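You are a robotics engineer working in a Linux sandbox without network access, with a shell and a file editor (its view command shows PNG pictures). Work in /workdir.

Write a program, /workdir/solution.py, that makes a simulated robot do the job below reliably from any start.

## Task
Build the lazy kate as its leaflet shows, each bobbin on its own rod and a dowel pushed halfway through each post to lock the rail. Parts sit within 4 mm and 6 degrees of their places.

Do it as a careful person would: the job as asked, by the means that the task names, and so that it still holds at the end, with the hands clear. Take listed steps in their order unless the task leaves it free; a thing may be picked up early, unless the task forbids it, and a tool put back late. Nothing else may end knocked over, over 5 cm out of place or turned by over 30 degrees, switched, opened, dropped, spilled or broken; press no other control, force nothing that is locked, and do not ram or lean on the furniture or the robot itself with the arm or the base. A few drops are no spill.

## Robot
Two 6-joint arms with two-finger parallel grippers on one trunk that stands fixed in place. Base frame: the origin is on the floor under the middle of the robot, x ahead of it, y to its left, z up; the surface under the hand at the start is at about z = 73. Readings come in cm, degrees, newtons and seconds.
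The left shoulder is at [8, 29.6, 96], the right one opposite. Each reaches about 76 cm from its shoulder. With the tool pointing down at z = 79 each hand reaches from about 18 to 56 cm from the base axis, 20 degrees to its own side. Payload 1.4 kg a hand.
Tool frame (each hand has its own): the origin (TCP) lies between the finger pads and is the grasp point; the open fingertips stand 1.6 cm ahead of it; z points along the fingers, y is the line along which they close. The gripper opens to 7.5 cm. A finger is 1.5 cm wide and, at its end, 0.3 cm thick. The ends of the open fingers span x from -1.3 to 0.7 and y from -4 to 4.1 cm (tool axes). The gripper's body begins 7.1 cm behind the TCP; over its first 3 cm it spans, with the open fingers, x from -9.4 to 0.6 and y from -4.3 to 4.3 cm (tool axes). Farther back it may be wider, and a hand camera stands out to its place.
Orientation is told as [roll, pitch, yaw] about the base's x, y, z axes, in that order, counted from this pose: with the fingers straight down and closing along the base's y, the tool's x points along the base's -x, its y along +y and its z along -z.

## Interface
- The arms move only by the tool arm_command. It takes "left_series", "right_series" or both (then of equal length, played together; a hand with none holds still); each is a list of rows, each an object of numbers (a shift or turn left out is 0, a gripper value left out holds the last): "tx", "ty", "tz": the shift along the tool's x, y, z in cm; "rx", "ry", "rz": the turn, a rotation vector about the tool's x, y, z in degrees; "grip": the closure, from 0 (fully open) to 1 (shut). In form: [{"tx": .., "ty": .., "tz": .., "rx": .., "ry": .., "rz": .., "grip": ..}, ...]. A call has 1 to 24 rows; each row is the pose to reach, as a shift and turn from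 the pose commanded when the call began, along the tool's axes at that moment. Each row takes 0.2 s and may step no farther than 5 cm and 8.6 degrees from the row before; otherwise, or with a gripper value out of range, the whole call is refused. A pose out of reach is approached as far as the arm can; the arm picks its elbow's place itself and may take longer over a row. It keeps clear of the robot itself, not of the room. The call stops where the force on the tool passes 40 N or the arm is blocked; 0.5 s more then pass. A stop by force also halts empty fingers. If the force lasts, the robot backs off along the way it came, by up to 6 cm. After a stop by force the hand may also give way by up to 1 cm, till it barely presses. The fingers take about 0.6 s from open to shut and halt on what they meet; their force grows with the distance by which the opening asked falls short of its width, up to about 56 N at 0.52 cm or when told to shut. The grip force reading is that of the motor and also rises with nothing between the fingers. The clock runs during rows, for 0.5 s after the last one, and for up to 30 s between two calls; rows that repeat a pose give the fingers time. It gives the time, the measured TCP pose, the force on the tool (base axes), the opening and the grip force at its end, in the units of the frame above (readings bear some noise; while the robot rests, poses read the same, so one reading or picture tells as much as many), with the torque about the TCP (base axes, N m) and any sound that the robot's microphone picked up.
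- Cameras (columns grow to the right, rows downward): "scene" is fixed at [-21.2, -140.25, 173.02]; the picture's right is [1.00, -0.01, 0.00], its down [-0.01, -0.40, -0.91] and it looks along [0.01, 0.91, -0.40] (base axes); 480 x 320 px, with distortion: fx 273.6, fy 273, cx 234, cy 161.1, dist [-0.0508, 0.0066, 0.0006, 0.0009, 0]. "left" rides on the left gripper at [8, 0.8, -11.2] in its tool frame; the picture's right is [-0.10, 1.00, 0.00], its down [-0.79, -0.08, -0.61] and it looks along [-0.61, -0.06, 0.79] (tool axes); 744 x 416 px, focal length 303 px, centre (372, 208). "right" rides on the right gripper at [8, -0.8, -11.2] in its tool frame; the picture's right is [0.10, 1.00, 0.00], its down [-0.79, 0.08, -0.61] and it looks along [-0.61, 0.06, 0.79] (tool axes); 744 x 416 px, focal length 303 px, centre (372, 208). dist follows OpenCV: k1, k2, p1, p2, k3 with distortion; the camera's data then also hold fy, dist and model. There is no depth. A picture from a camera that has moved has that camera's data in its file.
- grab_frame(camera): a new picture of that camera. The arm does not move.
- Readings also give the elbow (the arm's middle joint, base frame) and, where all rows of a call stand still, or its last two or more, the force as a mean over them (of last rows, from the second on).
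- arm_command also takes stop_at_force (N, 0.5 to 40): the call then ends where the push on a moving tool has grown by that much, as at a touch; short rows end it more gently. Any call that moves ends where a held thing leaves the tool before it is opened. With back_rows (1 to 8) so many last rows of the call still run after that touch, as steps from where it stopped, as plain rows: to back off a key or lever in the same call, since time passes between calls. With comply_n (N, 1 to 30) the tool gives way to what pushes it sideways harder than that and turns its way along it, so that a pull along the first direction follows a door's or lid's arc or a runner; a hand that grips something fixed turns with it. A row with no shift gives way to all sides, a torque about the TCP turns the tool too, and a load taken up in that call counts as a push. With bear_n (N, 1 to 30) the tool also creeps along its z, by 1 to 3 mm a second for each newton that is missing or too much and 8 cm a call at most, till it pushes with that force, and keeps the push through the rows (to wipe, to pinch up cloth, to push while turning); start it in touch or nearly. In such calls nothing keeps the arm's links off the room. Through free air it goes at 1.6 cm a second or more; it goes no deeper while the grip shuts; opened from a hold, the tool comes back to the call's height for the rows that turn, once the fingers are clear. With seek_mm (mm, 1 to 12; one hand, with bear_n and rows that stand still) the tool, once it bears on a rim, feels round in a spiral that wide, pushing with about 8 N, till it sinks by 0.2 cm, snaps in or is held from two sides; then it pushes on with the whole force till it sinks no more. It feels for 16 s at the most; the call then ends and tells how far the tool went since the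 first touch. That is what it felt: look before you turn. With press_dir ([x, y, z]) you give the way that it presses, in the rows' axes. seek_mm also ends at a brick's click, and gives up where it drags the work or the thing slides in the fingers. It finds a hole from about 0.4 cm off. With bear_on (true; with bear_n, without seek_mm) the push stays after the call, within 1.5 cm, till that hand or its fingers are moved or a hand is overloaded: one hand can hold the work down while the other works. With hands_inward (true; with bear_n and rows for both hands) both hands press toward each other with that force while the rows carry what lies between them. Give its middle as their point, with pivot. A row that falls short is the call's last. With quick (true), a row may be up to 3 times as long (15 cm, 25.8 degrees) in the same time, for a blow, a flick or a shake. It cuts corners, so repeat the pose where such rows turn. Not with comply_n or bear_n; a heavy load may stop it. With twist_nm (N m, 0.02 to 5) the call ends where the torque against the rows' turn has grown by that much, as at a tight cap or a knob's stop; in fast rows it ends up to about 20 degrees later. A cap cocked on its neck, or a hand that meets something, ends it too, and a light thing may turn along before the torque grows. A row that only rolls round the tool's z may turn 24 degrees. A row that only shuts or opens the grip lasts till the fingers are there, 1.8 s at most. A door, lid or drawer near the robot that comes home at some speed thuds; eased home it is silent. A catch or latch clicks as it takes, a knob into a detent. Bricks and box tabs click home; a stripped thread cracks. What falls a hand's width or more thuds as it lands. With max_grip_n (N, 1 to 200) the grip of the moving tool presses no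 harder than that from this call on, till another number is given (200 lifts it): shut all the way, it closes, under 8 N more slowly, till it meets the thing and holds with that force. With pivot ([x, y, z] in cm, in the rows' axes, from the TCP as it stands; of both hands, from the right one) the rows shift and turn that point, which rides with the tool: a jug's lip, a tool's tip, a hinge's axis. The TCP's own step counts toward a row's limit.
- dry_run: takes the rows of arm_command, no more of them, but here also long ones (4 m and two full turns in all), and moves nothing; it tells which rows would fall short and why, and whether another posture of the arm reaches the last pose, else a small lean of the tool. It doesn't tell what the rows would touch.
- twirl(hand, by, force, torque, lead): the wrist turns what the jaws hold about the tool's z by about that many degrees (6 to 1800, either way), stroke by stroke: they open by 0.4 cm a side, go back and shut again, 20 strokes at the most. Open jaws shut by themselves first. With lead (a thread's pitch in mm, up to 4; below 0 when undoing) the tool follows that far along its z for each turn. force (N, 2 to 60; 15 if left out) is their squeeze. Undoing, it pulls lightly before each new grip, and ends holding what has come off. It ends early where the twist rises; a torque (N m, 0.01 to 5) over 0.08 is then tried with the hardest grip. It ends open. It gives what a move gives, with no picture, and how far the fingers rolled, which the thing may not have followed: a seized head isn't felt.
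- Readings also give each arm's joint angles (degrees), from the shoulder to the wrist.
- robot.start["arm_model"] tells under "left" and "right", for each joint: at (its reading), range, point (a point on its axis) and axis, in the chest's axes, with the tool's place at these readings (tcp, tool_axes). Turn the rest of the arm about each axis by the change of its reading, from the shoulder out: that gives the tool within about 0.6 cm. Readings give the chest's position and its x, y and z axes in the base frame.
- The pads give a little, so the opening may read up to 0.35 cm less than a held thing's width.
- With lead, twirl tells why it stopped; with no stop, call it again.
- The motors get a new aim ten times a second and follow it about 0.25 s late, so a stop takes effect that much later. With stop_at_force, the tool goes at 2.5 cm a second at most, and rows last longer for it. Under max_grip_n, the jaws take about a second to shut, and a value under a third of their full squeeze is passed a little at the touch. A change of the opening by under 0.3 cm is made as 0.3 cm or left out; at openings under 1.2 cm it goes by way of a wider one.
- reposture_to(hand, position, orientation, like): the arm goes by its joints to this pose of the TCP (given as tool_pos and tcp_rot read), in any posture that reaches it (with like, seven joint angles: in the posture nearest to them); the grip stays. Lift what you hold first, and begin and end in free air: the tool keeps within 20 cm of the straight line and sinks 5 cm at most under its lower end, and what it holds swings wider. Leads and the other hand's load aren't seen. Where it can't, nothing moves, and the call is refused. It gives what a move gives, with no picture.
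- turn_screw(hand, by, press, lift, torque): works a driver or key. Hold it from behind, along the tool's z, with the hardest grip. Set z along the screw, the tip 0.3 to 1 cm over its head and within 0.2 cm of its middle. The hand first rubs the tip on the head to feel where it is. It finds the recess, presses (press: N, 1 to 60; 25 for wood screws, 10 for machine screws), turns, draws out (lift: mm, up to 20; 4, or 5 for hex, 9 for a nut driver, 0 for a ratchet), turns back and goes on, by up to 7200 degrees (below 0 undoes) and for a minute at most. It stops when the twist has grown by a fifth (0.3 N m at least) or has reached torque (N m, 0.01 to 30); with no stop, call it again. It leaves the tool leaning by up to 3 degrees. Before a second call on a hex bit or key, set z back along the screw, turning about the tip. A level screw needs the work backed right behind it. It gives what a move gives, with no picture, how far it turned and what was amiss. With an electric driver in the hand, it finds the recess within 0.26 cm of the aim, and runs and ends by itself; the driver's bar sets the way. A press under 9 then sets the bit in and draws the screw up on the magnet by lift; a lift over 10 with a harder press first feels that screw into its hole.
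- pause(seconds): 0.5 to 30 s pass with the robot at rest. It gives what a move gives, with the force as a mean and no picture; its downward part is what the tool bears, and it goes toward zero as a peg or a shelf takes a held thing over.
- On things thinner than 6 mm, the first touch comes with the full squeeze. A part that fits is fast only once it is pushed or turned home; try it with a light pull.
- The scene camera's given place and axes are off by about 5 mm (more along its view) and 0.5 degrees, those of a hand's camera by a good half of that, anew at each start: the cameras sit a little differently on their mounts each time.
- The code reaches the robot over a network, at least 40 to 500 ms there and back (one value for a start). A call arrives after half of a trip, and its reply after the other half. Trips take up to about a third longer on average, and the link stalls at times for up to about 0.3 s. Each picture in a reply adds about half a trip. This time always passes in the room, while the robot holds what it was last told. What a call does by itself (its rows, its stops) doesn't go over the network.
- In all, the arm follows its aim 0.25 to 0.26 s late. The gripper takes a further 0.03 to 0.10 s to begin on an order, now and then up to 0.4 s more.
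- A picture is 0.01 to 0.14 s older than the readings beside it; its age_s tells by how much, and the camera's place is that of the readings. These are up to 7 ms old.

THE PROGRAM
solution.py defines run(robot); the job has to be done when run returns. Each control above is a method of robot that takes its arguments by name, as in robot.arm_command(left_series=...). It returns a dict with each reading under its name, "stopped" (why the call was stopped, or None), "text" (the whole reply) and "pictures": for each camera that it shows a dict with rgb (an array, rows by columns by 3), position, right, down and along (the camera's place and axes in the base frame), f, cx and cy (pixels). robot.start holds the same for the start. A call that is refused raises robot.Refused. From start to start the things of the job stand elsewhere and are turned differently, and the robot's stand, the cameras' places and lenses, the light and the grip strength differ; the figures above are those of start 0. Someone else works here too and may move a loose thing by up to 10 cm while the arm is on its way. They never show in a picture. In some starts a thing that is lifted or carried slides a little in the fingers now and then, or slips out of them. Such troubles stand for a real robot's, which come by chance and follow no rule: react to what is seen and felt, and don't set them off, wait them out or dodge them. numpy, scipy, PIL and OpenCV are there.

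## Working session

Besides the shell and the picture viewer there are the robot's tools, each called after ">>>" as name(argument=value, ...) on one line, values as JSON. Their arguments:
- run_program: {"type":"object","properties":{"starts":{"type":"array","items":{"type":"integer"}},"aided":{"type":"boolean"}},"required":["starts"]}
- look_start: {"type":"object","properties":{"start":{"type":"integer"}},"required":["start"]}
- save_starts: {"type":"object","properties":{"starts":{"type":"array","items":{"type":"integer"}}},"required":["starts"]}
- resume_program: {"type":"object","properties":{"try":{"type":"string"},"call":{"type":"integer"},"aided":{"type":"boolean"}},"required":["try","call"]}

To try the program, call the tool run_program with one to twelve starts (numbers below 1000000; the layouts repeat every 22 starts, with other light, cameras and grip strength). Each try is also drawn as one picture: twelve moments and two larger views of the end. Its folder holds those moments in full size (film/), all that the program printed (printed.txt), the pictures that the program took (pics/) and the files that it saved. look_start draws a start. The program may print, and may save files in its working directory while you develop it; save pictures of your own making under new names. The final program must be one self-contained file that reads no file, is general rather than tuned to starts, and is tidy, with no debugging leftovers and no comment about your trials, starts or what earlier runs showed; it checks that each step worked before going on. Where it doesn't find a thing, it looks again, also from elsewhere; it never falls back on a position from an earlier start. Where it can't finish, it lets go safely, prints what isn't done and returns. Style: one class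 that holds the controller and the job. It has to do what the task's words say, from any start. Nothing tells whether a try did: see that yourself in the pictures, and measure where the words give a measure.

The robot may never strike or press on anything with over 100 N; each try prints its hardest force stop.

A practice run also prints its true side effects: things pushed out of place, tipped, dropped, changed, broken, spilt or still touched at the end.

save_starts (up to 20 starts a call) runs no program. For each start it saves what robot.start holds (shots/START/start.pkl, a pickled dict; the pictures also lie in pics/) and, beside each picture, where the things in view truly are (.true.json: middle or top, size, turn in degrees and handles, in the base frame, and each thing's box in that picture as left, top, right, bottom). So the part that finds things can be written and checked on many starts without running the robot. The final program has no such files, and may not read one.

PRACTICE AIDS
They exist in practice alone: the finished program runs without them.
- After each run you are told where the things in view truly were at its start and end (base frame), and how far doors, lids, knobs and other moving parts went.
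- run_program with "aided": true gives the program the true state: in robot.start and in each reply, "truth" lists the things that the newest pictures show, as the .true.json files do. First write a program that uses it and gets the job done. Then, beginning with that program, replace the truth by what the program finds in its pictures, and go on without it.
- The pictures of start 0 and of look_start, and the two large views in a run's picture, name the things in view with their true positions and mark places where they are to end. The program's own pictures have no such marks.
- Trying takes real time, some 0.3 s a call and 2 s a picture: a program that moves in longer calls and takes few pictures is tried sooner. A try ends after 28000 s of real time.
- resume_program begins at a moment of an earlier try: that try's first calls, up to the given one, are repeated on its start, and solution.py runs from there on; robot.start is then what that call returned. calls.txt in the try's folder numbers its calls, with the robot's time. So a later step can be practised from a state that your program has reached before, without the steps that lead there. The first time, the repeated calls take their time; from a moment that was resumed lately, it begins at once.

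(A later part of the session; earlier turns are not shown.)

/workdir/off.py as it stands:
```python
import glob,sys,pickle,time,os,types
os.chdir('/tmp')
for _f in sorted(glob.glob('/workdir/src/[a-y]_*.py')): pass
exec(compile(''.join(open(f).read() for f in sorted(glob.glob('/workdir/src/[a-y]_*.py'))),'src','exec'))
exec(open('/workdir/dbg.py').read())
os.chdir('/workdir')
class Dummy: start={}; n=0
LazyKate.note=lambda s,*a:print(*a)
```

```bash
cd /workdir && sed -n 268,323p src/c_vision.py; sed -n 1,16p src/d_arm.py; cat src/f_*.py
```

```text
    result = SimpleNamespace(share=0.0, count=0, spread=spread)
    edges = outline(view, bodies, scene)
    if len(edges.points) < 20:
        return result
    right, down = best_shift(view, edges, search) / view.focal
    view.frame = view.frame @ pose(axes=turn(np.degrees([down, -right, 0]) * 0.85))
    for width in [w for w in (14, 9) if w < search] + [6, 4, 2.5, 2]:
        edges = outline(view, bodies, scene)
        if len(edges.points) < 20:
            break
        centre = view.frame[:3, 3]
        twist, result.spread, agree = fit_twist([(view, edges)], centre, -twist_between(guess, view.frame, centre),
                                                spread, width)
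        view.frame = inverse(twisted(np.eye(4), twist, centre)) @ view.frame
        result.share, result.count = share_found([(view, edges)], agree)
    return result


def fit_body(views, thing, scene, frame, guess, spread):
    """Fits a body's pose to its edges in some views, beginning at a frame. spread, about its middle, holds it to a guess."""
    moved = body(thing.name, thing.solids, frame)
    scene = without(scene, [thing]) + [moved]
    result = SimpleNamespace(share=0.0, count=0, spread=spread, frame=frame)
    for width in (7, 4.5, 3, 2, 2):
        sightings = [(view, outline(view, [moved], scene, 3.0)) for view in views]
        sightings = [(view, edges) for view, edges in sightings if len(edges.points) > 3]
        if not sightings:
            break
        centre = carry(moved.frame, thing.middle)
        offset = twist_between(guess, moved.frame, carry(guess, thing.middle))
        twist, result.spread, agree = fit_twist(sightings, centre, offset, spread, width)
        result.frame = moved.frame = twisted(moved.frame, twist, centre)
        result.share, result.count = share_found(sightings, agree)
    return result


def scan_body(views, thing, scene, centre, spread):
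    """Tries many twists about a point, drawn from a spread. Gives the body's pose after the best, if it is clearly better."""
    scene = without(scene, [thing]) + [thing]
    sightings = [(view, thinned(outline(view, [thing], scene, 3.0), 130)) for view in views]
    sightings = [(view, edges) for view, edges in sightings if len(edges.points) > 3]
    if not sightings:
        return None
    random, best = np.random.default_rng(0), np.zeros(6)
    for scale, stride, count in ((1.5, 2.5, 4000), (0.3, 1.5, 600)):
        twists = best + random.multivariate_normal(np.zeros(6), spread, count) * random.uniform(0, scale, (count, 1))
        twists[:2] = np.zeros(6), best
        turns, total = Rotation.from_rotvec(twists[:, 3:], degrees=True).as_matrix(), 0
        for view, edges in sightings:
            points = (turns @ (edges.points - centre).T).transpose(2, 0, 1) + centre + twists[:, :3]
            total = total + edge_support(view, edges, project(view, points)[0], stride)
        winner = np.argmax(total)
        best = twists[winner]
    return twisted(thing.frame, best, centre) if total[winner] > 1.06 * total[0] + 1 else None


# ---------------------------------------------------------------- the arms

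TOOL_DOWN = np.diag([-1.0, 1.0, -1.0])
FULL_GAP = 7.5
TAKING_PLAY, LEAVING_PLAY = 1.8, 0.8
JOINT_LEVERS = np.array([0.8, 0.8, 0.6, 0.35, 0.3, 0.2])

# A finger's outline from its own camera, as (x, y beyond the pad, z) in the tool frame.
FINGER_BACK = np.array([(0.6, 0.31, 1.55), (0.6, 0.455, 0.8), (0.6, 0.6, -0.11), (0.6, 0.745, -0.9),
                        (0.6, 0.985, -1.65), (0.6, 1.265, -2.3), (0.6, 1.5, -2.95), (0.6, 1.745, -3.45)])
FINGER_PAD = np.array([(0.5, 0.05, 1.6), (-0.45, 0.05, 1.6), (-0.9, 0.055, 1.16), (-1.27, 0.06, 0.77),
                       (-1.6, 0.05, 0.33), (-1.96, 0.065, -0.04), (-2.33, 0.08, -0.4)])
FINGER_ROOT = np.array([(0.6, 2.7, -5.2), (0.6, 2.9, -7), (-9.4, 2.9, -7), (-9.4, 0, -6), (-5, 0, -3.4), (0.6, 0, -7)])
# Balls (x, y, z, radius) that cover one finger and the rest of the hand.
FINGER_BALLS = np.array([(x, radius, z, radius) for z, radius, xs in [
    (1.38, 0.22, (0.4, 0.0, -0.4)), (0.6, 0.27, (0.35, -0.4, -1.1)), (-0.5, 0.38, (0.25, -0.9, -2.0)),
class LazyKate:
    """The controller and the job. A step that does not work raises RuntimeError and is tried again."""

    def __init__(self, robot):
        self.robot = robot
        self.random = np.random.default_rng(0)
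        self.left, self.right = self.arms = [make_arm(robot.start, side) for side in ('left', 'right')]
        for arm in self.arms:
            arm.foot = pose(-np.array(KIT_GUESS))
            locate(arm)
        self.board, self.table, self.leaflet = body('board', BOARD), body('table', TABLE), body('leaflet', LEAFLET)
        self.base = SimpleNamespace(name='base', solids=BASE, colour='pine', middle=1.2 * Z, frame=np.eye(4), rest=np.eye(4),
                                    seat=np.eye(4), spread=IN_FENCE, doubt=IN_FENCE)
        self.steps = list_steps(self.base)
        self.parts = [part for step in self.steps for part in step]
        self.unknown = [body('unknown things', [block('room', (0, 0, 8), (70, 150, 18))])]

    @property
    def scene(self):
        return [self.board, self.base, self.table, self.leaflet] + [part for part in self.parts if part.found]

    @property
    def missing(self):
        return [part for part in self.parts if not part.found]

    def other(self, arm):
        return self.right if arm is self.left else self.left

    # ------------------------------------------------------------ moving

    def command(self, arm, rows, **options):
        """Sends rows to one arm and takes in the readings. Gives the reason of a stop, if any."""
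        try:
            reply = self.robot.arm_command(**{arm.side + '_series': rows}, **options)
        except self.robot.Refused as refusal:
            raise RuntimeError(f'a move was refused: {refusal}') from refusal
        for each in self.arms:
            each.gap = reply[each.side + '_finger_gap']
            follow(each, read_pose(reply, each.side))
        self.trace(arm, rows, options, reply)
        for each in self.arms:
            if each.part and not grips_width(each, each.width):
                part, each.part = each.part, None
                part.found = False
                raise RuntimeError(f'the {part.name} slipped from the {each.side} hand')
        return reply['stopped']

    def play(self, arm, postures, rest=1, **options):
        """Runs through true postures, one a row, or more rows where a step is too long for one."""
        aims = [reading_for(arm, joints) for joints in postures]
        aims += aims[-1:] * rest
        for _ in range(12):
            rows, at = [], arm.read
            while aims and len(rows) < 24:
                twist = twist_between(at, aims[0], at[:3, 3])
                count = int(max(np.linalg.norm(twist[:3]) / 4.5, np.linalg.norm(twist[3:]) / 8)) + 1
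                at = aims.pop(0) if count == 1 else twisted(at, twist / count, at[:3, 3])
                step = inverse(arm.read) @ at
                rows.append(dict(zip(('tx', 'ty', 'tz', 'rx', 'ry', 'rz'), np.r_[step[:3, 3], turn_of(step)].tolist())))
            stopped = self.command(arm, rows, **options)
            if stopped or not aims:
                return stopped
        return 'the way is too long'

    def slide(self, arm, tool, step=0.6, stir=0.0, **options):
        """Moves the tool in a straight line, or circling round that line by stir."""
        start = arm.tool
        twist = twist_between(start, tool, start[:3, 3])
        count = max(int(np.ceil(max(np.linalg.norm(twist[:3]), np.linalg.norm(twist[3:]) / 2.5) / step)), 22 if stir else 1)
        shifts = stirring(count, stir, unit(twist[:3]))
        tools = [shifted(twisted(start, twist * (k + 1) / count, start[:3, 3]), shifts[k]) for k in range(count)]
        return self.play(arm, joints_for(arm, np.array(tools)), **options)

    def approach(self, arm, tool, way, beyond=0.0, stir=0.0, **options):
        """Backs off and comes up to a pose along a way: the joints' friction then leaves the same error each time."""
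        marks = [-1.0, -1.5, -1.4, -1.1, -0.85, -0.6, -0.4, -0.2, 0.0]
        shifts = [way * mark for mark in marks]
        if stir:
            shifts += [way * 0.2, *(np.linspace(0.4, beyond - 0.15, 30)[:, None] * way + stirring(30, stir, way)), way * beyond]
        else:
            shifts += [way * mark for mark in np.linspace(0, beyond, int(beyond / 0.2) + 1)[1:]]
        return self.play(arm, joints_for(arm, np.array([shifted(tool, shift) for shift in shifts])), rest=0, **options)

    def bear(self, arm, way, force, **options):
        """Pushes along a way with a force."""
        return self.command(arm, [{}] * 6, bear_n=force, press_dir=(way @ arm.tool[:3, :3]).tolist(), **options)

    def set_gap(self, arm, gap, force=200):
        if abs(gap - arm.gap) > 0.2:
            self.command(arm, [{'grip': float(np.clip(1 - gap / FULL_GAP, 0, 1))}], max_grip_n=force)

    def room_for(self, arm, joints, gap, skip=(), load=None):
        """For each posture, the clearance of an arm, and of a load, from the things."""
        things = without(self.scene, [*skip, arm.part]) + self.unknown + [body('trunk', TRUNK, arm.foot)]
        return clearance(arm_balls(arm, joints, gap, load), things)

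    def waypoints(self, arm, ends, count):
        """Postures that may lead from one to another: backed off, raised, and a number at random between the two."""
        tools = tool_at(arm, ends)
        lifts = np.array([(0, -a, -b, a + b - c, 0, 0) for a, b, c in ((8, 0, 0), (18, 0, 8), (30, -8, 15))])
        raised = ends[:, None] + lifts
        near = [shifted(tool @ pose((0, 0, -back)), rise * Z) for tool in tools for back in (0, 4, 9) for rise in (0, 4, 8, 14)]
        joints = np.vstack([*raised, raised.mean(0), joints_for(arm, np.array(near))])
        if count:
            between = tool_at(arm, ends[0] + self.random.uniform(-0.1, 1.1, (count, 1)) * (ends[1] - ends[0]))
            between[:, :3, 3] += self.random.uniform((-14, -8, 0), (8, 8, 18), (count, 3))
            joints = np.vstack([joints, joints_for(arm, between)]) + self.random.normal(0, 5, (len(joints) + count, 6))
        return joints[(joint_room(arm.linkage, joints) > 5) & (tool_at(arm, joints)[:, 2, 3] < 42)]

    def find_route(self, arm, goal):
        """Postures on a free way to a goal, or None. Passing near things or low between the loose parts counts as a risk."""
        load, ends, others = load_balls(arm), np.array([arm.joints, goal]), own_balls(self.other(arm))

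        def measure(joints):
            balls = arm_balls(arm, joints, arm.gap, load)
            room = np.minimum(self.room_for(arm, joints, arm.gap, load=load), ball_clearance(balls, others) - 2.5)
            return room, lowest(balls), tool_at(arm, joints)[:, :3, 3]

        end_room, end_height, end_places = measure(ends)

        def risk(joints):
            room, height, places = measure(joints)
            away = places[:, None] - end_places
            gained = (room[:, None] - end_room + 0.3) / (0.2 * np.linalg.norm(away, axis=-1) + 0.01)
            leeway = np.maximum(gained.max(1), (room - 1) / 1.5)
            climb = (end_height - 4 + 0.8 * np.linalg.norm(away[..., :2], axis=-1)).min(1)
            low = height < np.minimum(climb, LOOSE_HEIGHT)
            return np.where(leeway > 0.1, 80 * np.maximum(1 - leeway, 0) ** 2 + 50 * low, np.inf)

        nodes, known, path = ends, {}, None
        for count, bearable in ((0, 12), (30, 30), (60, 60), (120, np.inf)):
            nodes = np.vstack([nodes, self.waypoints(arm, ends, count)])
            risks = risk(nodes)
            nodes, risks = nodes[np.isfinite(risks)], risks[np.isfinite(risks)]
            path, worst = cheapest_path(nodes, risks, risk, known)
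            if worst < bearable:
                break
        self.note('route', arm.side, count, round(worst, 1), path and len(path))
        return nodes[path] if path else None

    def paced(self, arm, route):
        """A route as postures one row apart, which lie closer together where it is tight."""
        postures = []
        for start, end in zip(route, route[1:]):
            fine = np.linspace(start, end, int(np.linalg.norm((end - start) * JOINT_LEVERS) / 0.5) + 2)
            tools = tool_at(arm, fine)
            room = self.room_for(arm, fine[::4], arm.gap, load=load_balls(arm)).repeat(4)[:len(fine) - 1]
            shifts = np.linalg.norm(np.diff(tools[:, :3, 3], axis=0), axis=1)
            turns = np.degrees(np.linalg.norm(np.diff(tools[:, :3, :3], axis=0), axis=(1, 2)) / np.sqrt(2))
            rows = np.r_[0, np.cumsum(np.maximum(shifts, turns / 1.8) / np.clip(0.8 + 0.55 * room, 1.0, 3.6))]
            marks = np.linspace(0, rows[-1], int(rows[-1]) + 2)[1:]
            postures += [start + (end - start) * share for share in np.interp(marks, rows, np.linspace(0, 1, len(rows)))]
        return postures

    def travel(self, arm, tool, may_park=True):
        """Takes the tool to a pose by a free way, if need be after parking the other arm."""
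        goal = joints_for(arm, tool)
        if np.abs(goal - arm.joints).max() < 0.2:
            return
        route = self.find_route(arm, goal)
        if route is None and may_park and not self.other(arm).part:
            self.park(self.other(arm))
            route = self.find_route(arm, goal)
        if route is None:
            raise RuntimeError(f'there is no free way for the {arm.side} arm')
        stopped = self.play(arm, self.paced(arm, route), rest=2)
        if stopped or np.linalg.norm(arm.tool[:3, 3] - tool[:3, 3]) > 2.5:
            raise RuntimeError(f'the {arm.side} arm did not arrive: {stopped}')

    def park(self, arm):
        side = 1 if arm is self.left else -1
        home = arm.foot @ pose((28, 34 * side, 102), tool_axes(15, -10 * side))
        if np.linalg.norm(arm.tool[:3, 3] - home[:3, 3]) > 2:
            self.travel(arm, home, may_park=False)

    def make_way(self, arm, tools, gap):
        """Parks the other arm if it stands near some poses of this one."""
        balls = arm_balls(arm, joints_for(arm, np.array(tools)), gap, load_balls(arm))
        if ball_clearance(balls, own_balls(self.other(arm))).min() < 5:
            self.park(self.other(arm))
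```

```bash
cd /workdir && cat src/g_*.py
```

```text
    # ------------------------------------------------------------ looking

    def snap(self, arm):
        """A picture from a hand's camera, with the fingers and the other arm masked."""
        view = make_view(self.robot.grab_frame(camera=arm.side)['pictures'][arm.side])
        follow(arm, view.frame @ inverse(arm.read_camera))
        view.arm, view.frame = arm, arm.tool @ arm.camera
        hide_fingers(view, arm.tool, arm.gap)
        other = self.other(arm)
        hide_balls(view, arm_balls(other, other.joints, other.gap))
        return view

    def look(self, arm):
        """Takes a picture and corrects the arm's errors by the base and the stands in it."""
        view = self.snap(arm)
        self.anchor(arm, view)
        return view

    def anchor(self, arm, view):
        guess = view.frame = arm.tool @ arm.camera
        slopes = error_slopes(arm, guess[:3, 3])
        prior = 3 * slopes @ arm.spread @ slopes.T + spread_of(0.1, 0.3)
        search = np.clip(8 * np.sqrt(prior[3:, 3:].trace()), 8, 45)
        fit = fit_camera(view, [self.board, self.base], self.scene, prior, search)
        anchored = fit.share > 0.6 and fit.share * fit.count > 30
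        twist = twist_between(guess, view.frame, guess[:3, 3])
        self.note('anchor', arm.side, round(fit.share, 2), fit.count, twist)
        if anchored:
            absorb(arm, slopes, twist, prior, fit.spread)
        else:
            view.frame = guess
        return anchored

    def vantage(self, arm, points, distances, merit, skip=(), blockers=None, avoid=None):
        """A free tool pose from which the camera shows some points well, and if it can the base too, with its score.

        merit rates the lines of sight; things in skip are seen through; blockers are balls that hide the points,
        and avoid those that the arm keeps away from; both are the other arm if left out.
        """
        points = np.atleast_2d(points).astype(float)
        target = points.mean(0)
        axes = np.array([tool_axes(tilt, heading) for tilt in (-10, 5, 20, 35, 50, 65) for heading in range(-120, 121, 15)])
        spots = np.array([carry(arm.camera, unit(np.array([side, -0.3, 1])) * distance)
                          for side in (-0.45, 0, 0.45) for distance in distances])
        tools = np.tile(np.eye(4), (len(axes) * len(spots), 1, 1))
        tools[:, :3, :3] = axes.repeat(len(spots), 0)
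        tools[:, :3, 3] = target - (spots @ axes.transpose(0, 2, 1)).reshape(-1, 3)
        tools = np.concatenate([arm.tool[None], tools])
        joints = joints_for(arm, tools)
        slack = joint_room(arm.linkage, joints)
        tools, joints, slack = tools[slack > 6], joints[slack > 6], slack[slack > 6]
        cameras = tools @ arm.camera
        eyes = cameras[:, :3, 3]

        def framed(places):
            local = (places - eyes[:, None]) @ cameras[:, :3, :3]
            across, down = np.abs(local[..., 0]) / local[..., 2], local[..., 1] / local[..., 2]
            between = across < (arm.gap / 2 - 0.9) / 14
            return (local[..., 2] > 0) & (across < 1.1) & (down > -0.63) & ((down < -0.17) | between & (down < 0.25))

        seen = framed(points)
        blockers = own_balls(self.other(arm)) if blockers is None else blockers
        avoid = blockers if avoid is None else avoid
        for k, point in enumerate(points):
            rays, lengths = unit(eyes - point), np.linalg.norm(eyes - point, axis=1)
            along = np.clip(rays @ (blockers[:, :3] - point).T, 0, lengths[:, None])
            beside = np.linalg.norm(blockers[:, :3] - point, axis=1) ** 2 + along * (along - 2 * rays @ (blockers[:, :3] - point).T)
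            seen[:, k] &= np.all(beside > (blockers[:, 3] + 0.3) ** 2, axis=1)
            seen[:, k] &= cast(without(self.scene, skip), point, rays)[0] > lengths
        corners = np.array([(x, y, BASE_TOP) for x in (-5.6, 5.6) for y in (-15.5, -5, 5, 15.5)])
        score = (10 * seen.mean(1) + 3 * np.sqrt(framed(corners).mean(1)) + np.minimum(slack, 15) / 15
                 - np.linalg.norm(eyes - target, axis=1) / 8 - np.linalg.norm((joints - arm.joints) * JOINT_LEVERS, axis=1) / 60)
        score += merit(unit(target - eyes)) - np.linalg.norm(carry(arm.foot, arm.linkage.foot) - target) / 15
        for batch in np.array_split(np.argsort(-score), len(score) // 40 + 1):
            balls = arm_balls(arm, joints[batch], arm.gap)
            good = (self.room_for(arm, joints[batch], arm.gap) > 2.5) & (ball_clearance(balls, avoid) > 5.5)
            good &= seen[batch].any(1) & (lowest(balls) > LOOSE_HEIGHT + 1)
            if good.any():
                best = batch[np.argmax(good)]
                return SimpleNamespace(arm=arm, tool=tools[best], score=score[best])
        return None

    def view_of(self, points, distances, merit, skip=()):
        """A view of some points by the free hand that can show them best. None if neither can."""
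        places = [self.vantage(arm, points, distances, merit, skip) for arm in self.arms if not arm.part]
        best = max(filter(None, places), key=lambda place: place.score, default=None)
        if best is None:
            return None
        self.travel(best.arm, best.tool)
        return self.look(best.arm)

    def find_kit(self):
        """Finds where each camera sits on its hand and where the kit lies."""
        for arm in self.arms:
            self.set_gap(arm, FULL_GAP)
        for arm, side in zip(self.arms, (1, -1)):
            self.travel(arm, pose((-17, 24 * side, 27), tool_axes(5, -25 * side)))
        for arm, side in zip(self.arms, (1, -1)):
            for x, y, z, tilt, heading in ((-17, 24, 27, 5, -25), (-20, 20, 31, 12, -10), (-14, 28, 30, 0, -45)):
                self.travel(arm, pose((x, y * side, z), tool_axes(tilt, heading * side)))
                if self.find_base(arm):
                    break
            else:
                raise RuntimeError(f'the {arm.side} camera did not find the base')
        self.unknown = []

    def find_base(self, arm):
        view = self.snap(arm)
        mount = fit_mount([view, make_view(self.robot.start['pictures'][arm.side])], [arm.gap] * 2, arm.read_camera)
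        arm.camera = arm.camera if mount is None else mount
        self.note('mount', arm.side, mount is not None, twist_between(arm.read_camera, arm.camera, arm.camera[:3, 3]))
        guess = view.frame = arm.tool @ arm.camera
        hide_fingers(view, arm.tool, arm.gap)
        best = (0.5, None)
        for shift in sorted(((x, y, 0) for x in range(-12, 13, 4) for y in range(-24, 25, 4)), key=np.linalg.norm):
            view.frame = shifted(guess, shift)
            fit = fit_camera(view, [self.board, self.base], self.scene, spread_of(3, 3), 25)
            best = max(best, (fit.share * (fit.count > 150), view.frame), key=lambda pair: pair[0])
            if best[0] > 0.68:
                break
        self.note('kit', best[0], shift)
        if best[1] is None:
            return False
        shift = BASE_TOP * Z - carry(guess @ inverse(best[1]), BASE_TOP * Z)
        for each in self.arms if arm is self.left else [arm]:
            each.foot = shifted(each.foot, shift * (1, 1, 0))
            locate(each)
        return self.anchor(arm, view)

    def fit_resting(self, part, views, frame, rest, spread):
        slopes = error_slopes(views[0].arm, carry(frame, part.middle))
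        prior = spread + 0.3 * slopes @ views[0].arm.spread @ slopes.T + spread_of(0.005, 0.02)
        return fit_body(views, part, self.scene, frame, rest, prior)

    def sight(self, part, views, spread=None):
        """Corrects the pose of a part that no hand holds. Tells whether it is there, or None if the views can't tell.

        With a spread, it is first looked for that far around.
        """
        frame = None if spread is None else scan_body(views, part, self.scene, carry(part.frame, part.middle), spread)
        fit = self.fit_resting(part, views, part.frame if frame is None else frame, part.rest,
                               part.spread if spread is None else part.spread + 0.25 * spread)
        there = verdict(part, fit)
        self.note('sight', part.name, there, round(fit.share, 2), fit.count, twist_between(part.rest, fit.frame, carry(part.rest, part.middle)), 'scan' if frame is not None else '')
        if there:
            part.frame, part.doubt = fit.frame, fit.spread
        return there

    def sight_held(self, arm, view):
        """Corrects the pose of the part in a hand by that hand's own view or by the other's."""
        part = arm.part
        guess, centre = part.frame, carry(part.frame, part.middle)
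        slopes = error_slopes(arm, centre, float(view.arm is not arm), 1.0)
        prior = 2 * slopes @ arm.spread @ slopes.T + spread_of(0.03, 0.1)
        fit = fit_body([view], part, self.scene, guess, guess, prior)
        there = verdict(part, fit)
        self.note('held', 'own' if view.arm is arm else 'witness', part.name, there, round(fit.share, 2), fit.count, twist_between(guess, fit.frame, centre))
        if there:
            absorb(arm, slopes, twist_between(guess, fit.frame, centre), prior, fit.spread)
        return there

    def track_held(self, arm, views, jolt=1.0):
        """Finds how the part lies in the fingers now. It may have sunk or swung in them; jolt tells how much it was shaken."""
        part, to_kit, across = arm.part, np.kron(np.eye(2), arm.tool[:3, :3]), arm.tool[:3, 1]
        arm.spread[HOLD, HOLD] += jolt ** 2 * hold_spread(0.12, 1.5)
        last, down = part.frame, across * across[2] - Z

        def fitted(frame):
            slopes = error_slopes(arm, carry(frame, part.middle), 0.0, 1.0)
            return fit_body(views, part, self.scene, frame, frame, slopes @ arm.spread @ slopes.T + spread_of(0.06, 0.3))

        def worth(fit):
            twist = twist_between(last, fit.frame, arm.tool[:3, 3])
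            pinched_at = place_balls(arm.tool, np.array([(0, 0, 0, 0.9), (0, 0, 1, 0.6)]))
            if not verdict(part, fit) or clearance(pinched_at, [body('', part.solids, fit.frame)]) > 0 or twist[2] > 1:
                return -np.inf
            return evidence(part, fit) - np.linalg.norm(twist[3:]) / 6 - np.linalg.norm(twist[:3] - down * max(twist[:3] @ down, 0)) * 4

        kept = best = fitted(last)
        for spreads, sinkings in ((((0.6, 6), (1.0, 20), (2.0, 12), (0.6, 40)), np.arange(0.4, 3.3, 0.4)), (((0.5, 5),), (-0.3, 0.3))):
            starts = [scan_body(views, part, self.scene, arm.tool[:3, 3], to_kit @ hold_spread(*spread) @ to_kit.T) for spread in spreads]
            starts += [shifted(part.frame, down * sinking) for sinking in sinkings]
            best = max([best] + [fitted(start) for start in starts if start is not None], key=worth)
            if worth(best) < evidence(part, kept) + 3 + 0.025 * kept.count:
                break
            part.frame = best.frame
        slid = part.frame is not last
        if slid:
            self.note('SLID', twist_between(arm.hold, inverse(arm.tool) @ best.frame, np.zeros(3)), round(evidence(part, kept)), round(worth(best)))
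            set_hold(arm, best.frame, 0.3, 3)
        for view in views:
            self.sight_held(arm, view)
        return slid

    def detect(self, part, view):
        """Looks for a part where it last was and anywhere else in a view. Tells whether it was seen whole and well."""
        if is_entered(part) and verdict(part, self.sight_seated(part, [view])):
            return True
        best, part.found, well = 0.0, False, False
        for guess in [part.rest] + guess_poses(view, part, self.scene, [self.board, self.base, self.table])[:7]:
            fit = self.fit_resting(part, [view], guess, guess, LYING)
            if not is_clear(part, fit):
                trial = SimpleNamespace(**{**vars(part), 'frame': guess})
                start = scan_body([view], trial, self.scene, carry(guess, part.middle), LYING)
                fit = fit if start is None else max(fit, self.fit_resting(part, [view], start, guess, LYING), key=support_of)
            twist = twist_between(guess, fit.frame, carry(guess, part.middle))
            score = fit.count * (fit.share - (0.3 if part.colour == 'steel' else 0.6)) - 1.5 * np.linalg.norm(twist[3:5])
            self.note('detect', part.name, round(fit.share, 2), fit.count, round(score, 1), carry(fit.frame, part.middle), twist[3:])
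            if verdict(part, fit) and score > best:
                best, part.frame, part.spread, part.found, part.loose = score, fit.frame, LYING, True, True
                part.rest = twisted(guess, twist * (1, 1, 0, 0, 0, 1), carry(guess, part.middle))
                well = fit.share > 0.8 and fit.count > 45
        return well and shows(view, extremes(part), without(self.scene, [part])).all()

    def look_closer(self, part):
        """Views a part that was only glimpsed from nearer by, until it is seen well or proves not to be there."""
        shun = []
        while part.found and len(shun) < 2:
            view = self.view_of(extremes(part), (21, 28, 37), novelty(shun), [part])
            if view is None or self.detect(part, view):
                return
            shun.append(unit(carry(part.frame, part.middle) - view.frame[:3, 3]))

    def search(self):
        """Looks over the table, from ever new places, until each missing part is found and has been seen whole."""
        spots = np.array([(x, y, 1.5) for x in range(-18, 23, 4) for y in range(-60, 47, 4)])
        spots[:, 2] += BASE_TOP * np.all(np.abs(spots[:, :2]) < BASE[0].half[:2] + 1, axis=1)
        looks, eyes = np.zeros(len(spots)), []
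        while self.missing:
            if len(eyes) > 24:
                raise RuntimeError(f'the {self.missing[0].name} was not found')
            last = carry(self.missing[0].frame, self.missing[0].middle)
            cost = np.linalg.norm((spots - last)[:, :2], axis=1) + 35 * looks
            first = spots[np.argmin(cost)]
            near = (np.linalg.norm(spots - first, axis=1) < 16) & (cost < cost.min() + 20)
            view = self.view_of(spots[near], (30, 37, 44), novelty([unit(first - eye) for eye in eyes[-5:]]))
            looks += 0.4 * near
            eyes.append(first + 30 * Z if view is None else view.frame[:3, 3])
            if view is None:
                continue
            looks += 0.8 * shows(view, spots, self.scene)
            for part in [part for part in self.missing if not self.detect(part, view)]:
                self.look_closer(part)
```

```bash
cd /workdir && cat src/h_*.py
```

```text
    # ------------------------------------------------------------ gripping

    def rate_grips(self, arm, part, grips, frame, path, play):
        """Scores of grips, by the part's twins, with the part at a pose and shifted along a path."""
        tools = (frame @ part.twins @ grips.poses[:, None]).reshape(-1, 4, 4)
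        gaps = np.minimum(grips.widths + play, FULL_GAP).repeat(len(part.twins))
        stations = [tools, tools @ pose((0, 0, -2.5)), tools @ pose((0, 0, -5))] + [pose(shift) @ tools for shift in path]
        alive, score = np.arange(len(tools)), np.zeros(len(tools))
        slack = np.full(len(tools), 25.0)
        for station in stations:
            joints = joints_for(arm, station[alive])
            slack[alive] = np.minimum(slack[alive], joint_room(arm.linkage, joints))
            score[alive] -= np.abs(joints[:, 4]) / 60 / len(stations)
            alive = alive[slack[alive] > grips.slack]
        for station in stations:
            if len(alive):
                joints = joints_for(arm, station[alive])
                room = self.room_for(arm, joints, gaps[alive], [part])
                score[alive] += np.minimum(room, 1.5) * 2 / len(stations)
                alive = alive[room > grips.margin]
        if len(alive):
            shut = grips.widths.repeat(len(part.twins))[alive]
            alive = alive[self.room_for(arm, joints_for(arm, tools[alive]), shut, [part]) > grips.margin - 0.1]
        result = np.full(len(tools), -np.inf)
        result[alive] = (score + slack / 12)[alive]
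        return result.reshape(len(grips.poses), -1)

    def choices(self, part):
        """For each arm the grips that it may use on a part: only the present one while the part is held."""
        for arm in self.arms:
            if arm.part is part:
                return [(arm, grip_table([(inverse(arm.hold), arm.width, 0.0)], -0.15, 1.5))]
        return [(arm, part.grips) for arm in self.arms]

    def rate_start(self, arm, part, grips):
        if arm.part is part:
            return np.where(np.arange(len(part.twins)) == 0, 0.0, -np.inf)[None]
        path = [] if is_entered(part) else [part.lift * Z]
        scores = self.rate_grips(arm, part, grips, part.frame, path, TAKING_PLAY) + grips.merits[:, None]
        tools = part.frame @ part.twins @ grips.poses[:, None]
        for failed in part.failures:
            scores -= 0.8 * np.exp(-(np.linalg.norm((tools - failed) * (3, 3, 3, 1), axis=(2, 3)) / 2) ** 2)
        return scores

    def rate_seat(self, arm, part, grips):
        """Scores of grips, by drops and twins, for sliding a part onto its seat."""
        way, top = part.seat[:3, 2], misfit(part).height if is_entered(part) else part.depth + 2
        return np.array([self.rate_grips(arm, part, grips, aim_for(part, drop), [way * (top - drop) * share for share in (0.3, 1)],
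                                         LEAVING_PLAY) - 0.4 * drop for drop in part.drops])

    def plan_direct(self, part):
        """The best way to bring a part to its seat in one grip, or None."""
        plans = []
        for arm, grips in self.choices(part):
            starts, seats = self.rate_start(arm, part, grips), self.rate_seat(arm, part, grips)
            if is_entered(part):
                alike = [nearest_twin(part, part.seat, part.frame @ twin) for twin in part.twins]
                nearer = np.array(part.drops) < max(misfit(part).height - 1.0, part.drops[0] + 0.01)
                total = starts + seats[:, :, alike] + np.where(nearer, 0, -20 if arm.part else -np.inf)[:, None, None]
                drop, kind, first = np.unravel_index(np.argmax(total), total.shape)
                last = alike[first]
            else:
                total = starts.max(1)[:, None] + seats
                drop, kind, last = np.unravel_index(np.argmax(total), total.shape)
                first = np.argmax(starts[kind])
            plans.append(SimpleNamespace(score=total.max(), arm=arm, grip=part.twins[first] @ grips.poses[kind],
                                         width=grips.widths[kind], twin=part.twins[last] @ inverse(part.twins[first]),
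                                         drop=part.drops[drop], stop=None))
        best = max(plans, key=lambda plan: plan.score)
        return best if np.isfinite(best.score) else None

    def free_stops(self, part):
        """Poses in which a part could be set down on the mat, clear of everything."""
        balls, things = shape_balls(part.solids), without(self.scene, [part])
        raised = [body('', BOARD[1:])] + without(things, [self.board, self.table])
        level = [frame for up in part.ups if np.abs(up).max() == 1 for frame in resting_poses(part, up, 30)]
        stops = np.array([shifted(frame, (x, y, 0)) for x in (-15, -9, 0, 10, 16) for y in range(-36, 37, 6) for frame in level])
        return stops[clearance(place_balls(stops, balls), raised) > 2.5]

    def plan_detour(self, part, aimless=False):
        """The best way to set a part down so that it can be taken anew; aimless, to set it down anywhere."""
        stops = self.free_stops(part)
        stops = stops[self.random.permutation(len(stops))[:40]]
        starts = [(arm, grips, self.rate_start(arm, part, grips)) for arm, grips in self.choices(part)]
        seats = [self.rate_seat(arm, part, part.grips).max((0, 2)) + part.grips.merits for arm in self.arms]
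        plans = []
        for stop in stops:
            scores = {arm.side: self.rate_grips(arm, part, part.grips, stop, [3 * Z], TAKING_PLAY) for arm in self.arms}
            onward = max((scores[arm.side].max(1) + seat).max() for arm, seat in zip(self.arms, seats))
            onward = 0.0 if aimless else max(onward, -30.0)
            for arm, grips, start in starts:
                placing = (self.rate_grips(arm, part, grips, shifted(stop, 0.3 * Z), [3 * Z], LEAVING_PLAY) if arm.part
                           else scores[arm.side])
                total = start.max(1)[:, None] + placing
                kind, last = np.unravel_index(np.argmax(total), total.shape)
                first = np.argmax(start[kind])
                steady = -3 * (part.round and abs(stop[2, 2]) < 0.5)
                plans.append(SimpleNamespace(score=total.max() + onward + steady, arm=arm, width=grips.widths[kind],
                                             grip=part.twins[first] @ grips.poses[kind],
                                             stop=stop @ part.twins[last] @ inverse(part.twins[first])))
        best = max(plans, key=lambda plan: plan.score, default=None)
        if best is None or not np.isfinite(best.score):
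            raise RuntimeError(f'no hand can get at the {part.name}')
        return best

    def still_there(self, part, view):
        """Checks a part, and the loose ones next to it, against a view. Tells whether all are about where they were."""
        before, middle = part.frame, carry(part.frame, part.middle)
        if self.sight(part, [view], SHIFTED) is False:
            part.found = False
        for other in without(self.parts, [part]):
            near = np.linalg.norm(carry(other.frame, other.middle) - middle) < 12 + other.span / 2
            if near and other.found and other.loose and other.alarms < 3 and self.sight(other, [view], SHIFTED) is False:
                other.found, other.alarms = False, other.alarms + 1
        return not self.missing and np.linalg.norm(twist_between(before, part.frame, middle)[:3]) < 1.0

    def take(self, part, plan):
        """Grips a part, and lifts it unless it is on its way in. Tells whether that worked."""
        arm, gap, entered = plan.arm, min(plan.width + TAKING_PLAY, FULL_GAP), is_entered(part)

        def short_by(distance):
            return part.frame @ plan.grip @ pose((0, 0, -distance))

        self.make_way(arm, [short_by(6), short_by(0), shifted(short_by(0), 5 * Z)], gap)
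        self.set_gap(arm, min(gap, arm.gap))
        self.travel(arm, short_by(5.5))
        self.set_gap(arm, gap)
        part.failures.append(short_by(0))
        if not self.still_there(part, self.look(arm)):
            return False
        self.slide(arm, short_by(2.5), 1.0)
        if self.still_there(part, self.look(arm)):
            self.slide(arm, short_by(0), stop_at_force=15)
            miss = carry(inverse(arm.tool), short_by(0)[:3, 3])
            self.note('miss', miss)
            if 0.25 < np.hypot(miss[0], miss[2]) < 1:
                self.slide(arm, short_by(0), stop_at_force=15)
            self.set_gap(arm, 0, part.force)
            if grips_width(arm, plan.width):
                arm.part, arm.width = part, plan.width
                part.failures.pop()
                set_hold(arm, pinched(arm.tool, part.frame, plan.grip), 0.15, 2.0)
                if not entered:
                    self.slide(arm, shifted(arm.tool, part.lift * Z))
                self.track_held(arm, [self.look(arm)])
                return True
            self.note('GRIP FAILED', arm.gap, plan.width)
            self.set_gap(arm, gap)
        self.slide(arm, arm.tool @ pose((0, 0, -4)), 0.8)
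        return False

    def let_go(self, arm):
        arm.part = None
        self.set_gap(arm, arm.gap + LEAVING_PLAY)
        self.slide(arm, arm.tool @ pose((0, 0, -5)), 0.8)

    def set_down(self, part, plan):
        """Lays the held part on the mat."""
        arm = plan.arm
        self.make_way(arm, [plan.stop @ inverse(arm.hold)], arm.gap)
        self.travel(arm, shifted(plan.stop, 3 * Z) @ inverse(arm.hold))
        self.track_held(arm, [self.look(arm)])
        self.slide(arm, shifted(plan.stop, -0.1 * Z) @ inverse(arm.hold), 0.3, stop_at_force=8)
        self.let_go(arm)
        part.frame = part.rest = shifted(plan.stop, (part.frame - plan.stop)[:3, 3] * (1, 1, 0))
        part.spread, part.loose = LYING, True
        self.still_there(part, self.look(arm))

    def fetch(self, part):
        """Gets a part into a hand in a grip that can seat it. Gives the plan for that."""
        for _ in range(10):
            self.search()
            plan = self.plan_direct(part) or self.plan_detour(part)
            self.note('PLAN', part.name, plan.arm.side, round(plan.score, 1), 'grip', plan.grip[:3, 3], 'toolz', (part.frame @ plan.grip)[:3, 2], 'drop', getattr(plan, 'drop', None), 'stop', None if plan.stop is None else plan.stop[:3, 2:].T)
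            if plan.arm.part is not part:
                if not self.take(part, plan) or plan.stop is None:
                    continue
            if plan.stop is None:
                return plan
            self.set_down(part, plan)
        raise RuntimeError(f'the {part.name} could not be picked up')
```

```bash
cd /workdir && cat src/i_*.py; cat dbg.py; cat mk.py
```

```text
    # ------------------------------------------------------------ joining

    def watch(self, arm, part, tools):
        """Puts the other hand's camera where it sees the joint from the side while this arm goes through some poses."""
        joints, way, mouths = joints_for(arm, np.array(tools)), part.seat[:3, 2], meeting_points(part, part.depth)
        rises = (0.1, 1, 3) if part.hosts[0] is self.base or part.through else (0.3, 2, -2, -4, -6)
        place = self.vantage(self.other(arm), [mouth + way * rise for mouth in mouths for rise in rises], (22, 26, 31, 36),
                             crossing(way, mouths.mean(0) - (tools[0] @ arm.camera)[:3, 3]),
                             [part] + without(part.hosts, [self.base]), arm_balls(arm, joints, arm.gap + 1).reshape(-1, 4),
                             arm_balls(arm, joints, arm.gap + 1, load_balls(arm)).reshape(-1, 4))
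        if place:
            self.travel(place.arm, place.tool)

    def sight_hosts(self, part, views, steady=False):
        """Corrects the poses of a part's hosts. steady tells that nothing has touched them since they were surveyed."""
        for host in part.hosts:
            if host is self.base:
                self.sight(host, views)
                continue
            if steady:
                fit = self.fit_resting(host, views, host.frame, host.frame, host.doubt + wobble(host.middle, 0.01, 0.1))
                self.note('steady', host.name, round(fit.share, 2), fit.count, twist_between(host.frame, fit.frame, carry(host.frame, host.length * Z)))
                if verdict(host, fit):
                    host.frame = fit.frame
                if verdict(host, fit) is not False:
                    continue
            self.sight(host, views, wobble(host.middle, 0.05, (2.5, 2.5, 0.5)))

    def survey(self, part):
        """Views a part's hosts from more and more sides, until it is sure where their mouths are."""
        for arm in self.arms:
            if arm.part:
                self.park(arm)
        for host in part.hosts:
            host.doubt = host.spread
        points = [carry(host.frame, share * host.length * Z) for host in part.hosts for share in (0.45, 0.75, 1)]
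        views = [self.look(arm) for arm in self.arms]
        while True:
            self.sight_hosts(part, views)
            doubt = mouth_doubt(part)
            self.note('SURVEY', len(views), doubt, self.truth(part.hosts[0]))
            if np.linalg.norm(doubt) < 0.035 or len(views) > 5:
                return
            view = self.view_of(points, (20, 25, 31), crossing(part.seat[:3, 2], doubt), part.hosts)
            if view is None:
                return
            views.append(view)

    def observe(self, arm, jolt=1.0, steady=False):
        """Updates the held part and its hosts by both cameras."""
        views = [self.look(arm), self.look(self.other(arm))]
        self.track_held(arm, views, jolt)
        self.sight_hosts(arm.part, views, steady)
        self.note('OFF', vars(misfit(arm.part)), self.truth(arm.part), '| host', self.truth(arm.part.hosts[0]), 'doubt', mouth_doubt(arm.part))

    def enter(self, arm, part, aim, stir):
        """Lines the held part up with its hosts and starts it in, circling by stir."""
        way, in_base = -part.seat[:3, 2], part.hosts[0] is self.base
        for attempt in range(3 if in_base or part.through else 1):
            self.approach(arm, aim(part.depth + 1.8), way, stop_at_force=15)
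            self.observe(arm, 1.0, not attempt)
            for _ in range(5):
                self.approach(arm, aim(part.depth + 0.55), way, stop_at_force=15)
                self.observe(arm, 0.2, not attempt)
                error = cross(aim(part.depth + 0.55)[:3, 3] - arm.tool[:3, 3], way)
                self.note('ERR', error)
                if np.linalg.norm(error) < 0.12:
                    break
            self.approach(arm, aim(part.depth), way, 1.0, stir, stop_at_force=12)
            self.observe(arm)
            if in_base and not is_entered(part):
                self.bear(arm, way, 12, seek_mm=4)
                self.observe(arm)
            if is_entered(part):
                return
        self.slide(arm, shifted(arm.tool, -3 * way))
        raise RuntimeError(f'the {part.name} does not go in')

    def push_home(self, arm, part, aim, drop):
        """Slides the held part on to where it is let go."""
        way = -part.seat[:3, 2]
        for attempt in range(5):
            if attempt % 2 and not drop:
                self.bear(arm, way, 6 + 7 * attempt)
            else:
                self.slide(arm, aim(drop or -0.15), 0.6 if part.depth > 5 else 0.3, 0.2 * (attempt > 1), stop_at_force=12)
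            self.observe(arm)
            short = misfit(part).height - drop
            if short < (1.0 if drop else 0.17) or host_lean(part) > 4.5:
                return

    def push_through(self, arm, part, plan):
        """Slides the held part on through its host. It is straightened first and kept circling, so that it does not jam."""
        seat = aim_for(part, 0)
        for attempt in range(5):
            for height, stir in ((misfit(part).height, 0.0), (plan.drop, 0.12 + 0.03 * attempt)):
                self.slide(arm, seat @ pose(height * Z) @ plan.twin @ inverse(arm.hold), 0.3, stir, stop_at_force=12)
                self.observe(arm)
                if host_lean(part) < 1.5:
                    seat = aim_for(part, 0)
            if abs(misfit(part).height - plan.drop) < (0.5 if plan.drop else 0.19) and host_lean(part) < 2:
                return

    def sight_seated(self, part, views):
        """Looks for a part all along its way in, but first where it was let go and on its seat. Gives the best fit."""
        last, way = part.frame, part.seat[:3, 2]
        along = np.outer(np.r_[way, 0, 0, 0], np.r_[way, 0, 0, 0])
        spread = wobble(part.seat[:3, :3] @ part.middle, 0.1, 1.5) + spread_of(0.12, 1) + 0.2 * along
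        fits = []
        for frame in (last, aim_for(part, 0)):
            part.frame = frame
            start = scan_body(views, part, self.scene, carry(frame, part.middle), spread_of(0.25, 2) + 0.8 * along)
            fits.append(self.fit_resting(part, views, frame if start is None else start, frame, spread))
        best = max(fits, key=support_of)
        part.frame = best.frame
        frames = [shifted(best.frame, way * (height - misfit(part).height))
                  for height in np.arange(-2.4 * part.through, part.depth, 0.6)]
        other = max((self.fit_resting(part, views, frame, frame, spread) for frame in frames), key=support_of)
        self.note('seated', part.name, [(round(fit.share, 2), fit.count, round(float(way @ (fit.frame - part.seat)[:3, 3]), 2)) for fit in fits + [other]])
        if support_of(other) > 1.15 * support_of(best) + 3:
            best = other
        part.found = bool(verdict(part, best))
        part.frame = part.rest = best.frame if part.found else last
        part.spread, part.doubt = spread, best.spread
        return best

    def confirm(self, part):
        """Finds out where a part that was let go has come to rest, from more sides if need be. Tells whether it is home."""
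        views, way, shun = [self.look(arm) for arm in self.arms], part.seat[:3, 2], []
        while not is_clear(part, self.sight_seated(part, views)) or way @ part.doubt[:3, :3] @ way > 0.15 ** 2:
            shun += [unit(part.seat[:3, 3] - view.frame[:3, 3]) for view in views]
            view = self.view_of(extremes(part), (22, 27, 33), novelty(shun), [part]) if len(shun) < 6 else None
            if view is None:
                break
            views = views * part.found + [view]
        self.sight_hosts(part, views)
        self.note('CONFIRM', part.name, part.found, vars(misfit(part)), self.truth(part), 'axial %.2f' % np.sqrt(way @ part.doubt[:3, :3] @ way))
        return part.found and is_home(part)

    def join(self, part, plan, stir):
        """Puts the held part on its seat, or as near as this grip allows, and lets go. Tells whether it is home."""
        arm = plan.arm

        def aim(height):
            return aim_for(part, height) @ plan.twin @ inverse(arm.hold)

        top = misfit(part).height if is_entered(part) else part.depth + 2.5
        tools = [aim(height) for height in np.linspace(top, plan.drop, 4)]
        self.make_way(arm, tools, arm.gap + 1)
        if not is_entered(part):
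            self.travel(arm, tools[0])
        self.watch(arm, part, tools + [tools[-1] @ pose((0, 0, -5))])
        if not is_entered(part):
            self.enter(arm, part, aim, stir)
        if part.through:
            self.push_through(arm, part, plan)
        else:
            self.push_home(arm, part, aim, plan.drop)
        self.let_go(arm)
        part.loose = False
        if plan.drop and not part.through:
            part.frame = aim_for(part, 0) @ plan.twin
        return self.confirm(part)

    # ------------------------------------------------------------ the job

    def install(self, part):
        """Brings a part home, from wherever it is now."""
        trouble = RuntimeError(f'the {part.name} does not sit right')
        for attempt in range(14):
            try:
                self.search()
                if not is_entered(part) and part.hosts[0] is not self.base:
                    self.survey(part)
                home = is_home(part) and all(arm.part is not part for arm in self.arms)
                if home or self.join(part, self.fetch(part), 0.2 * (part.through or attempt > 1)):
                    settle(part)
                    return
            except RuntimeError as error:
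                trouble = error
                self.note('TROUBLE', error)
        raise trouble

    def leave(self):
        """Sets down what is still held and takes both hands away."""
        for arm in self.arms:
            for attempt in range(4):
                try:
                    if arm.part and (is_entered(arm.part) or attempt > 2):
                        self.let_go(arm)
                    elif arm.part:
                        self.set_down(arm.part, self.plan_detour(arm.part, aimless=True))
                except RuntimeError as error:
                    print(f'Could not set the part down: {error}.')
        for arm in 2 * sorted(self.arms, key=lambda arm: -arm.tool[2, 3]):
            try:
                self.park(arm)
            except RuntimeError as error:
                print(f'Could not park: {error}.')

    def build(self):
        """Follows the leaflet step by step, and then checks the parts that a hand may have brushed since."""
        try:
            if self.unknown:
                self.find_kit()
            for part in self.parts:
                if not part.seated:
                    self.note('STEP', part.name, self.save(part))
                    self.install(part)
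            self.note('STEP', 'inspection', self.save(part))
            for part in self.parts[-5:-1]:
                if self.confirm(part):
                    settle(part)
                else:
                    part.seated = False
                    self.install(part)
            print('The lazy kate is built.')
        except RuntimeError as error:
            print(f'Stopped because {error}. Not fitted:', ', '.join(part.name for part in self.parts if not part.seated))
        finally:
            self.leave()


import pickle, time, traceback, os, zlib
np.set_printoptions(precision=2, suppress=True, linewidth=250, legacy='1.25')
class Rec:
    def __init__(s, robot): s.r=robot; s.start=robot.start; s.Refused=robot.Refused; s.n=0; s.truth=robot.start.get('truth'); s.pics=0; s.states=[]; s.t=0
    def __getattr__(s, name):
        f=getattr(s.r,name)
        def g(**kw):
            rep=f(**kw); s.n+=1; s.t=rep.get('time',s.t)
            if name=='grab_frame': s.pics+=1
            if rep.get('truth'): s.truth=rep['truth']
            return rep
        return g
OUT=open('notes.txt','w')
def _fmt(a):
    if isinstance(a,dict): return ' '.join(f'{k}={v:.2f}' for k,v in a.items())
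    return a
def _note(self,*a): print(f'[{self.robot.n}]',*map(_fmt,a),file=OUT,flush=True)
def _trace(self,arm,rows,options,r):
    s=arm.side
    extra=[l for l in r['text'].split('\n') if l.strip() and not any(l.startswith(k) for k in ('time','left_','right_','chest','truth','  ','left joints','right joints'))]
    self.note(f"t={r['time']} {s} n={len(rows)} {({a:b for a,b in options.items() if a!='press_dir'} or '')} tool={arm.tool[:3,3]} F={r[s+'_wrist_force']} gap={arm.gap}",*(['STOP',r['stopped']] if r['stopped'] else []), ' | '.join(extra)[:400])
def _truth(self,part):
    T=self.robot.truth
    if not T: return ''
    T=T['things'] if isinstance(T,dict) else T
    c=inverse(self.left.foot)[:3,3]; K=np.array([41.5 if c[0]<44 else 46.5,round((c[1]-3)/5)*5+3,73.9])
    key={'base':'kate base','rod':'steel','post':'post','rail':'top rail','peg':'tension peg'}.get(part.name,part.name.split()[0]+(' plying' if 'bobbin' in part.name else ''))
    m=carry(part.frame,part.middle); L=[(np.array(t['centre'])-K,t['tilt']) for t in T if key in t['name'] and not (part.name=='rail' and 0)]
    if not L: return 'est %s'%m
    p,tl=min(L,key=lambda e:np.linalg.norm(e[0]-m)); return f'est {m} true {p} tilt {tl}'
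def _save(self,part):
    r=self.robot; self.robot=None; name=f'ck_{r.n}.pkl'
    pickle.dump(dict(vars(self)),open(name,'wb')); self.robot=r; return f'{name} t={r.t} cpu={time.process_time():.0f}'
_look=LazyKate.look
def _look2(self,arm):
    v=_look(self,arm); r=self.robot
    if hasattr(r,'states'): r.states.append(dict(n=r.n,pic=r.pics,side=arm.side,frame=v.frame,hidden=zlib.compress(np.packbits(v.hidden).tobytes()),parts=[(p.frame,p.found) for p in self.parts],base=self.base.frame,tool=arm.tool,gap=arm.gap))
    return v
LazyKate.note=_note; LazyKate.trace=_trace; LazyKate.truth=_truth; LazyKate.save=_save; LazyKate.look=_look2
def restore(robot,path):
    k=LazyKate.__new__(LazyKate); vars(k).update(pickle.load(open(path,'rb'))); k.robot=robot
    k.table.solids=TABLE; k.board.solids=BOARD; k.base.solids=BASE; k.leaflet.solids=LEAFLET
    k.base.doubt=IN_FENCE
    fresh=[p for s in list_steps(k.base) for p in s]
    for p,f in zip(k.parts,fresh): vars(p).update(KINDS[p.name]); p.seat=f.seat; [setattr(p,a,b) for a,b in vars(f).items() if not hasattr(p,a)]
    return k
def main(robot): LazyKate(robot).build()
def run(robot):
    rec=Rec(robot); t0=time.time(); c0=time.process_time()
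    try: main(rec)
    except Exception: traceback.print_exc(file=OUT); print(traceback.format_exc()[-900:])
    pickle.dump(rec.states,open('states.pkl','wb'))
    print('calls',rec.n,'real',round(time.time()-t0),'cpu',round(time.process_time()-c0))
import glob,sys
src=''.join(open(f).read() for f in sorted(glob.glob('/workdir/src/[a-y]_*.py')))
out=src+'\n'+open('/workdir/dbg.py').read()+'\n'+''.join(open(f).read() for f in sys.argv[1:])
compile(out,'s','exec')
open('/workdir/solution.py','w').write(out)
```

```bash
cd /workdir && ls; ls runs 2>/dev/null | tail -15; cat lg; cat ed.py; cat offlib.py
```

```text
ba.py
base0.py
cams.pkl
cases.pkl
crop.py
dbg.py
dev.py
ed.py
kin0.py
lg
lib0.py
mk.py
mkcases.py
mont.py
off.py
offlib.py
pics
res.py
rough.py
runs
shots
show.py
show2.py
solution.py
src
src_022
src_023
start0
t1.py
t10.py
t11.py
t12.py
t13.py
t14.py
t15.py
t16.py
t17.py
t18.py
t19.py
t2.py
t20.py
t21.py
t3.py
t4.py
t5.py
t6.py
t7.py
t8.py
t9.py
tab.py
v
x1.py
x2.py
x3.py
x4.py
x5.py
x6.py
x7.py
xlib.py
xlib2.py
022_start0
022_start10
022_start2
023_start1
023_start11
023_start12
023_start15
023_start17
023_start3
023_start4
023_start5
023_start6
023_start7
023_start8
023_start9
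#!/bin/bash
grep -E "STEP|SURVEY|PLAN|CONFIRM|TROUBLE|SLID|GRIP F|ERR|OFF|miss|Traceback|Error|STOP${2:+|$2}" $(ls -d /workdir/runs/$1* | head -1)/notes.txt | cut -c1-${W:-210}
import re
def sub(f,a,b,n=1):
    f='/workdir/src/'+f+'.py'; s=open(f).read(); assert s.count(a)>=1,(f,a); open(f,'w').write(s.replace(a,b,n))
def redef(f,name,new):
    """replace a whole function or method"""
    f='/workdir/src/'+f+'.py'; s=open(f).read()
    m=re.search(r'^( *)def '+name+r'\(.*?\n(?=\n*(?:\1[^ \n]|[^ \n]|\Z))',s,re.S|re.M); assert m,name
    open(f,'w').write(s[:m.start()]+new.strip('\n')+'\n'+s[m.end():] if new else s[:m.start()]+s[m.end():].lstrip('\n'))
exec(open('/workdir/off.py').read())
import json
def layout(s):
    st=pickle.load(open(f'/workdir/shots/{s}/start.pkl','rb'))
    r=Dummy(); r.start=st
    k=LazyKate(r)
    T=json.load(open(f'/workdir/shots/{s}/pics/000_scene.true.json'))['things']
    for c in ('left','right'): T+=json.load(open(f'/workdir/shots/{s}/pics/000_{c}.true.json'))['things']
    g=[t for t in T if 'dowel' in t['name']]; K=np.array((g[0]['centre'][0]+12.5,max(t['centre'][1] for t in g)+24,73.9))
    for a in k.arms: a.foot=pose(-K); locate(a)
    k.unknown=[]; k.K=K
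    for p in k.parts:
        if not p.loose: continue
        key={'rail':'top rail','peg':'tension peg'}.get(p.name,p.name.split()[0]+' plying')
        t=next((t for t in T if key in t['name']),None)
        if t is None: print('no truth',p.name); p.found=True; continue
        c=np.array(t['centre'])-K
        if p.name=='rail': R=turn((0,0,t['yaw']+90))
        elif t['tilt']: R=turn((0,0,t['yaw']+90))@turn((0,90,0))
        else: R=np.eye(3)
        p.frame=p.rest=pose(c,R)@pose(-p.middle); p.found=True; p.spread=LYING
    return k
def put(arm,tool):
    arm.read_joints=joints_for(arm,tool); arm.read=reading_for(arm,joints_for(arm,tool)); arm.read_joints=backward(arm.linkage,arm.read); locate(arm)
def tdesc(tool):
    z=tool[:3,2]; return 'tilt %.0f head %.0f'%(np.degrees(np.arccos(-z[2])),np.degrees(np.arctan2(z[1],z[0])))
import zlib
def run_views(run):
    d=sorted(glob.glob(f'/workdir/runs/{run}*'))[0]
    S=pickle.load(open(d+'/states.pkl','rb')); P=sorted((f for f in glob.glob(d+'/pics/*.png') if not os.path.basename(f).startswith('000_')),key=lambda f:int(os.path.basename(f).split('_')[0]))
    return d,S,P
def get_view(S,P,n):
    s=next(s for s in S if s['n']==n); f=P[s['pic']-1]
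    j=json.load(open(f[:-4]+'.json')); j['rgb']=cv2.imread(f)[:,:,::-1]; v=make_view(j); v.name=f'{n}.png'; v.file=f
    v.frame=s['frame']; v.hidden=np.unpackbits(np.frombuffer(zlib.decompress(s['hidden']),np.uint8))[:v.hidden.size].reshape(v.hidden.shape)>0
    return v,s
def set_state(k,s):
    for p,(f,fo) in zip(k.parts,s['parts']): p.frame=f; p.found=fo
    k.base.frame=s['base']
def load_ck(d):
    return restore(Dummy(),sorted(glob.glob(d+'/ck_*.pkl'),key=lambda f:int(f.split('_')[-1][:-4]))[-1])
_d=open('/workdir/dev.py').read(); exec(_d[_d.index('def draw('):])
```

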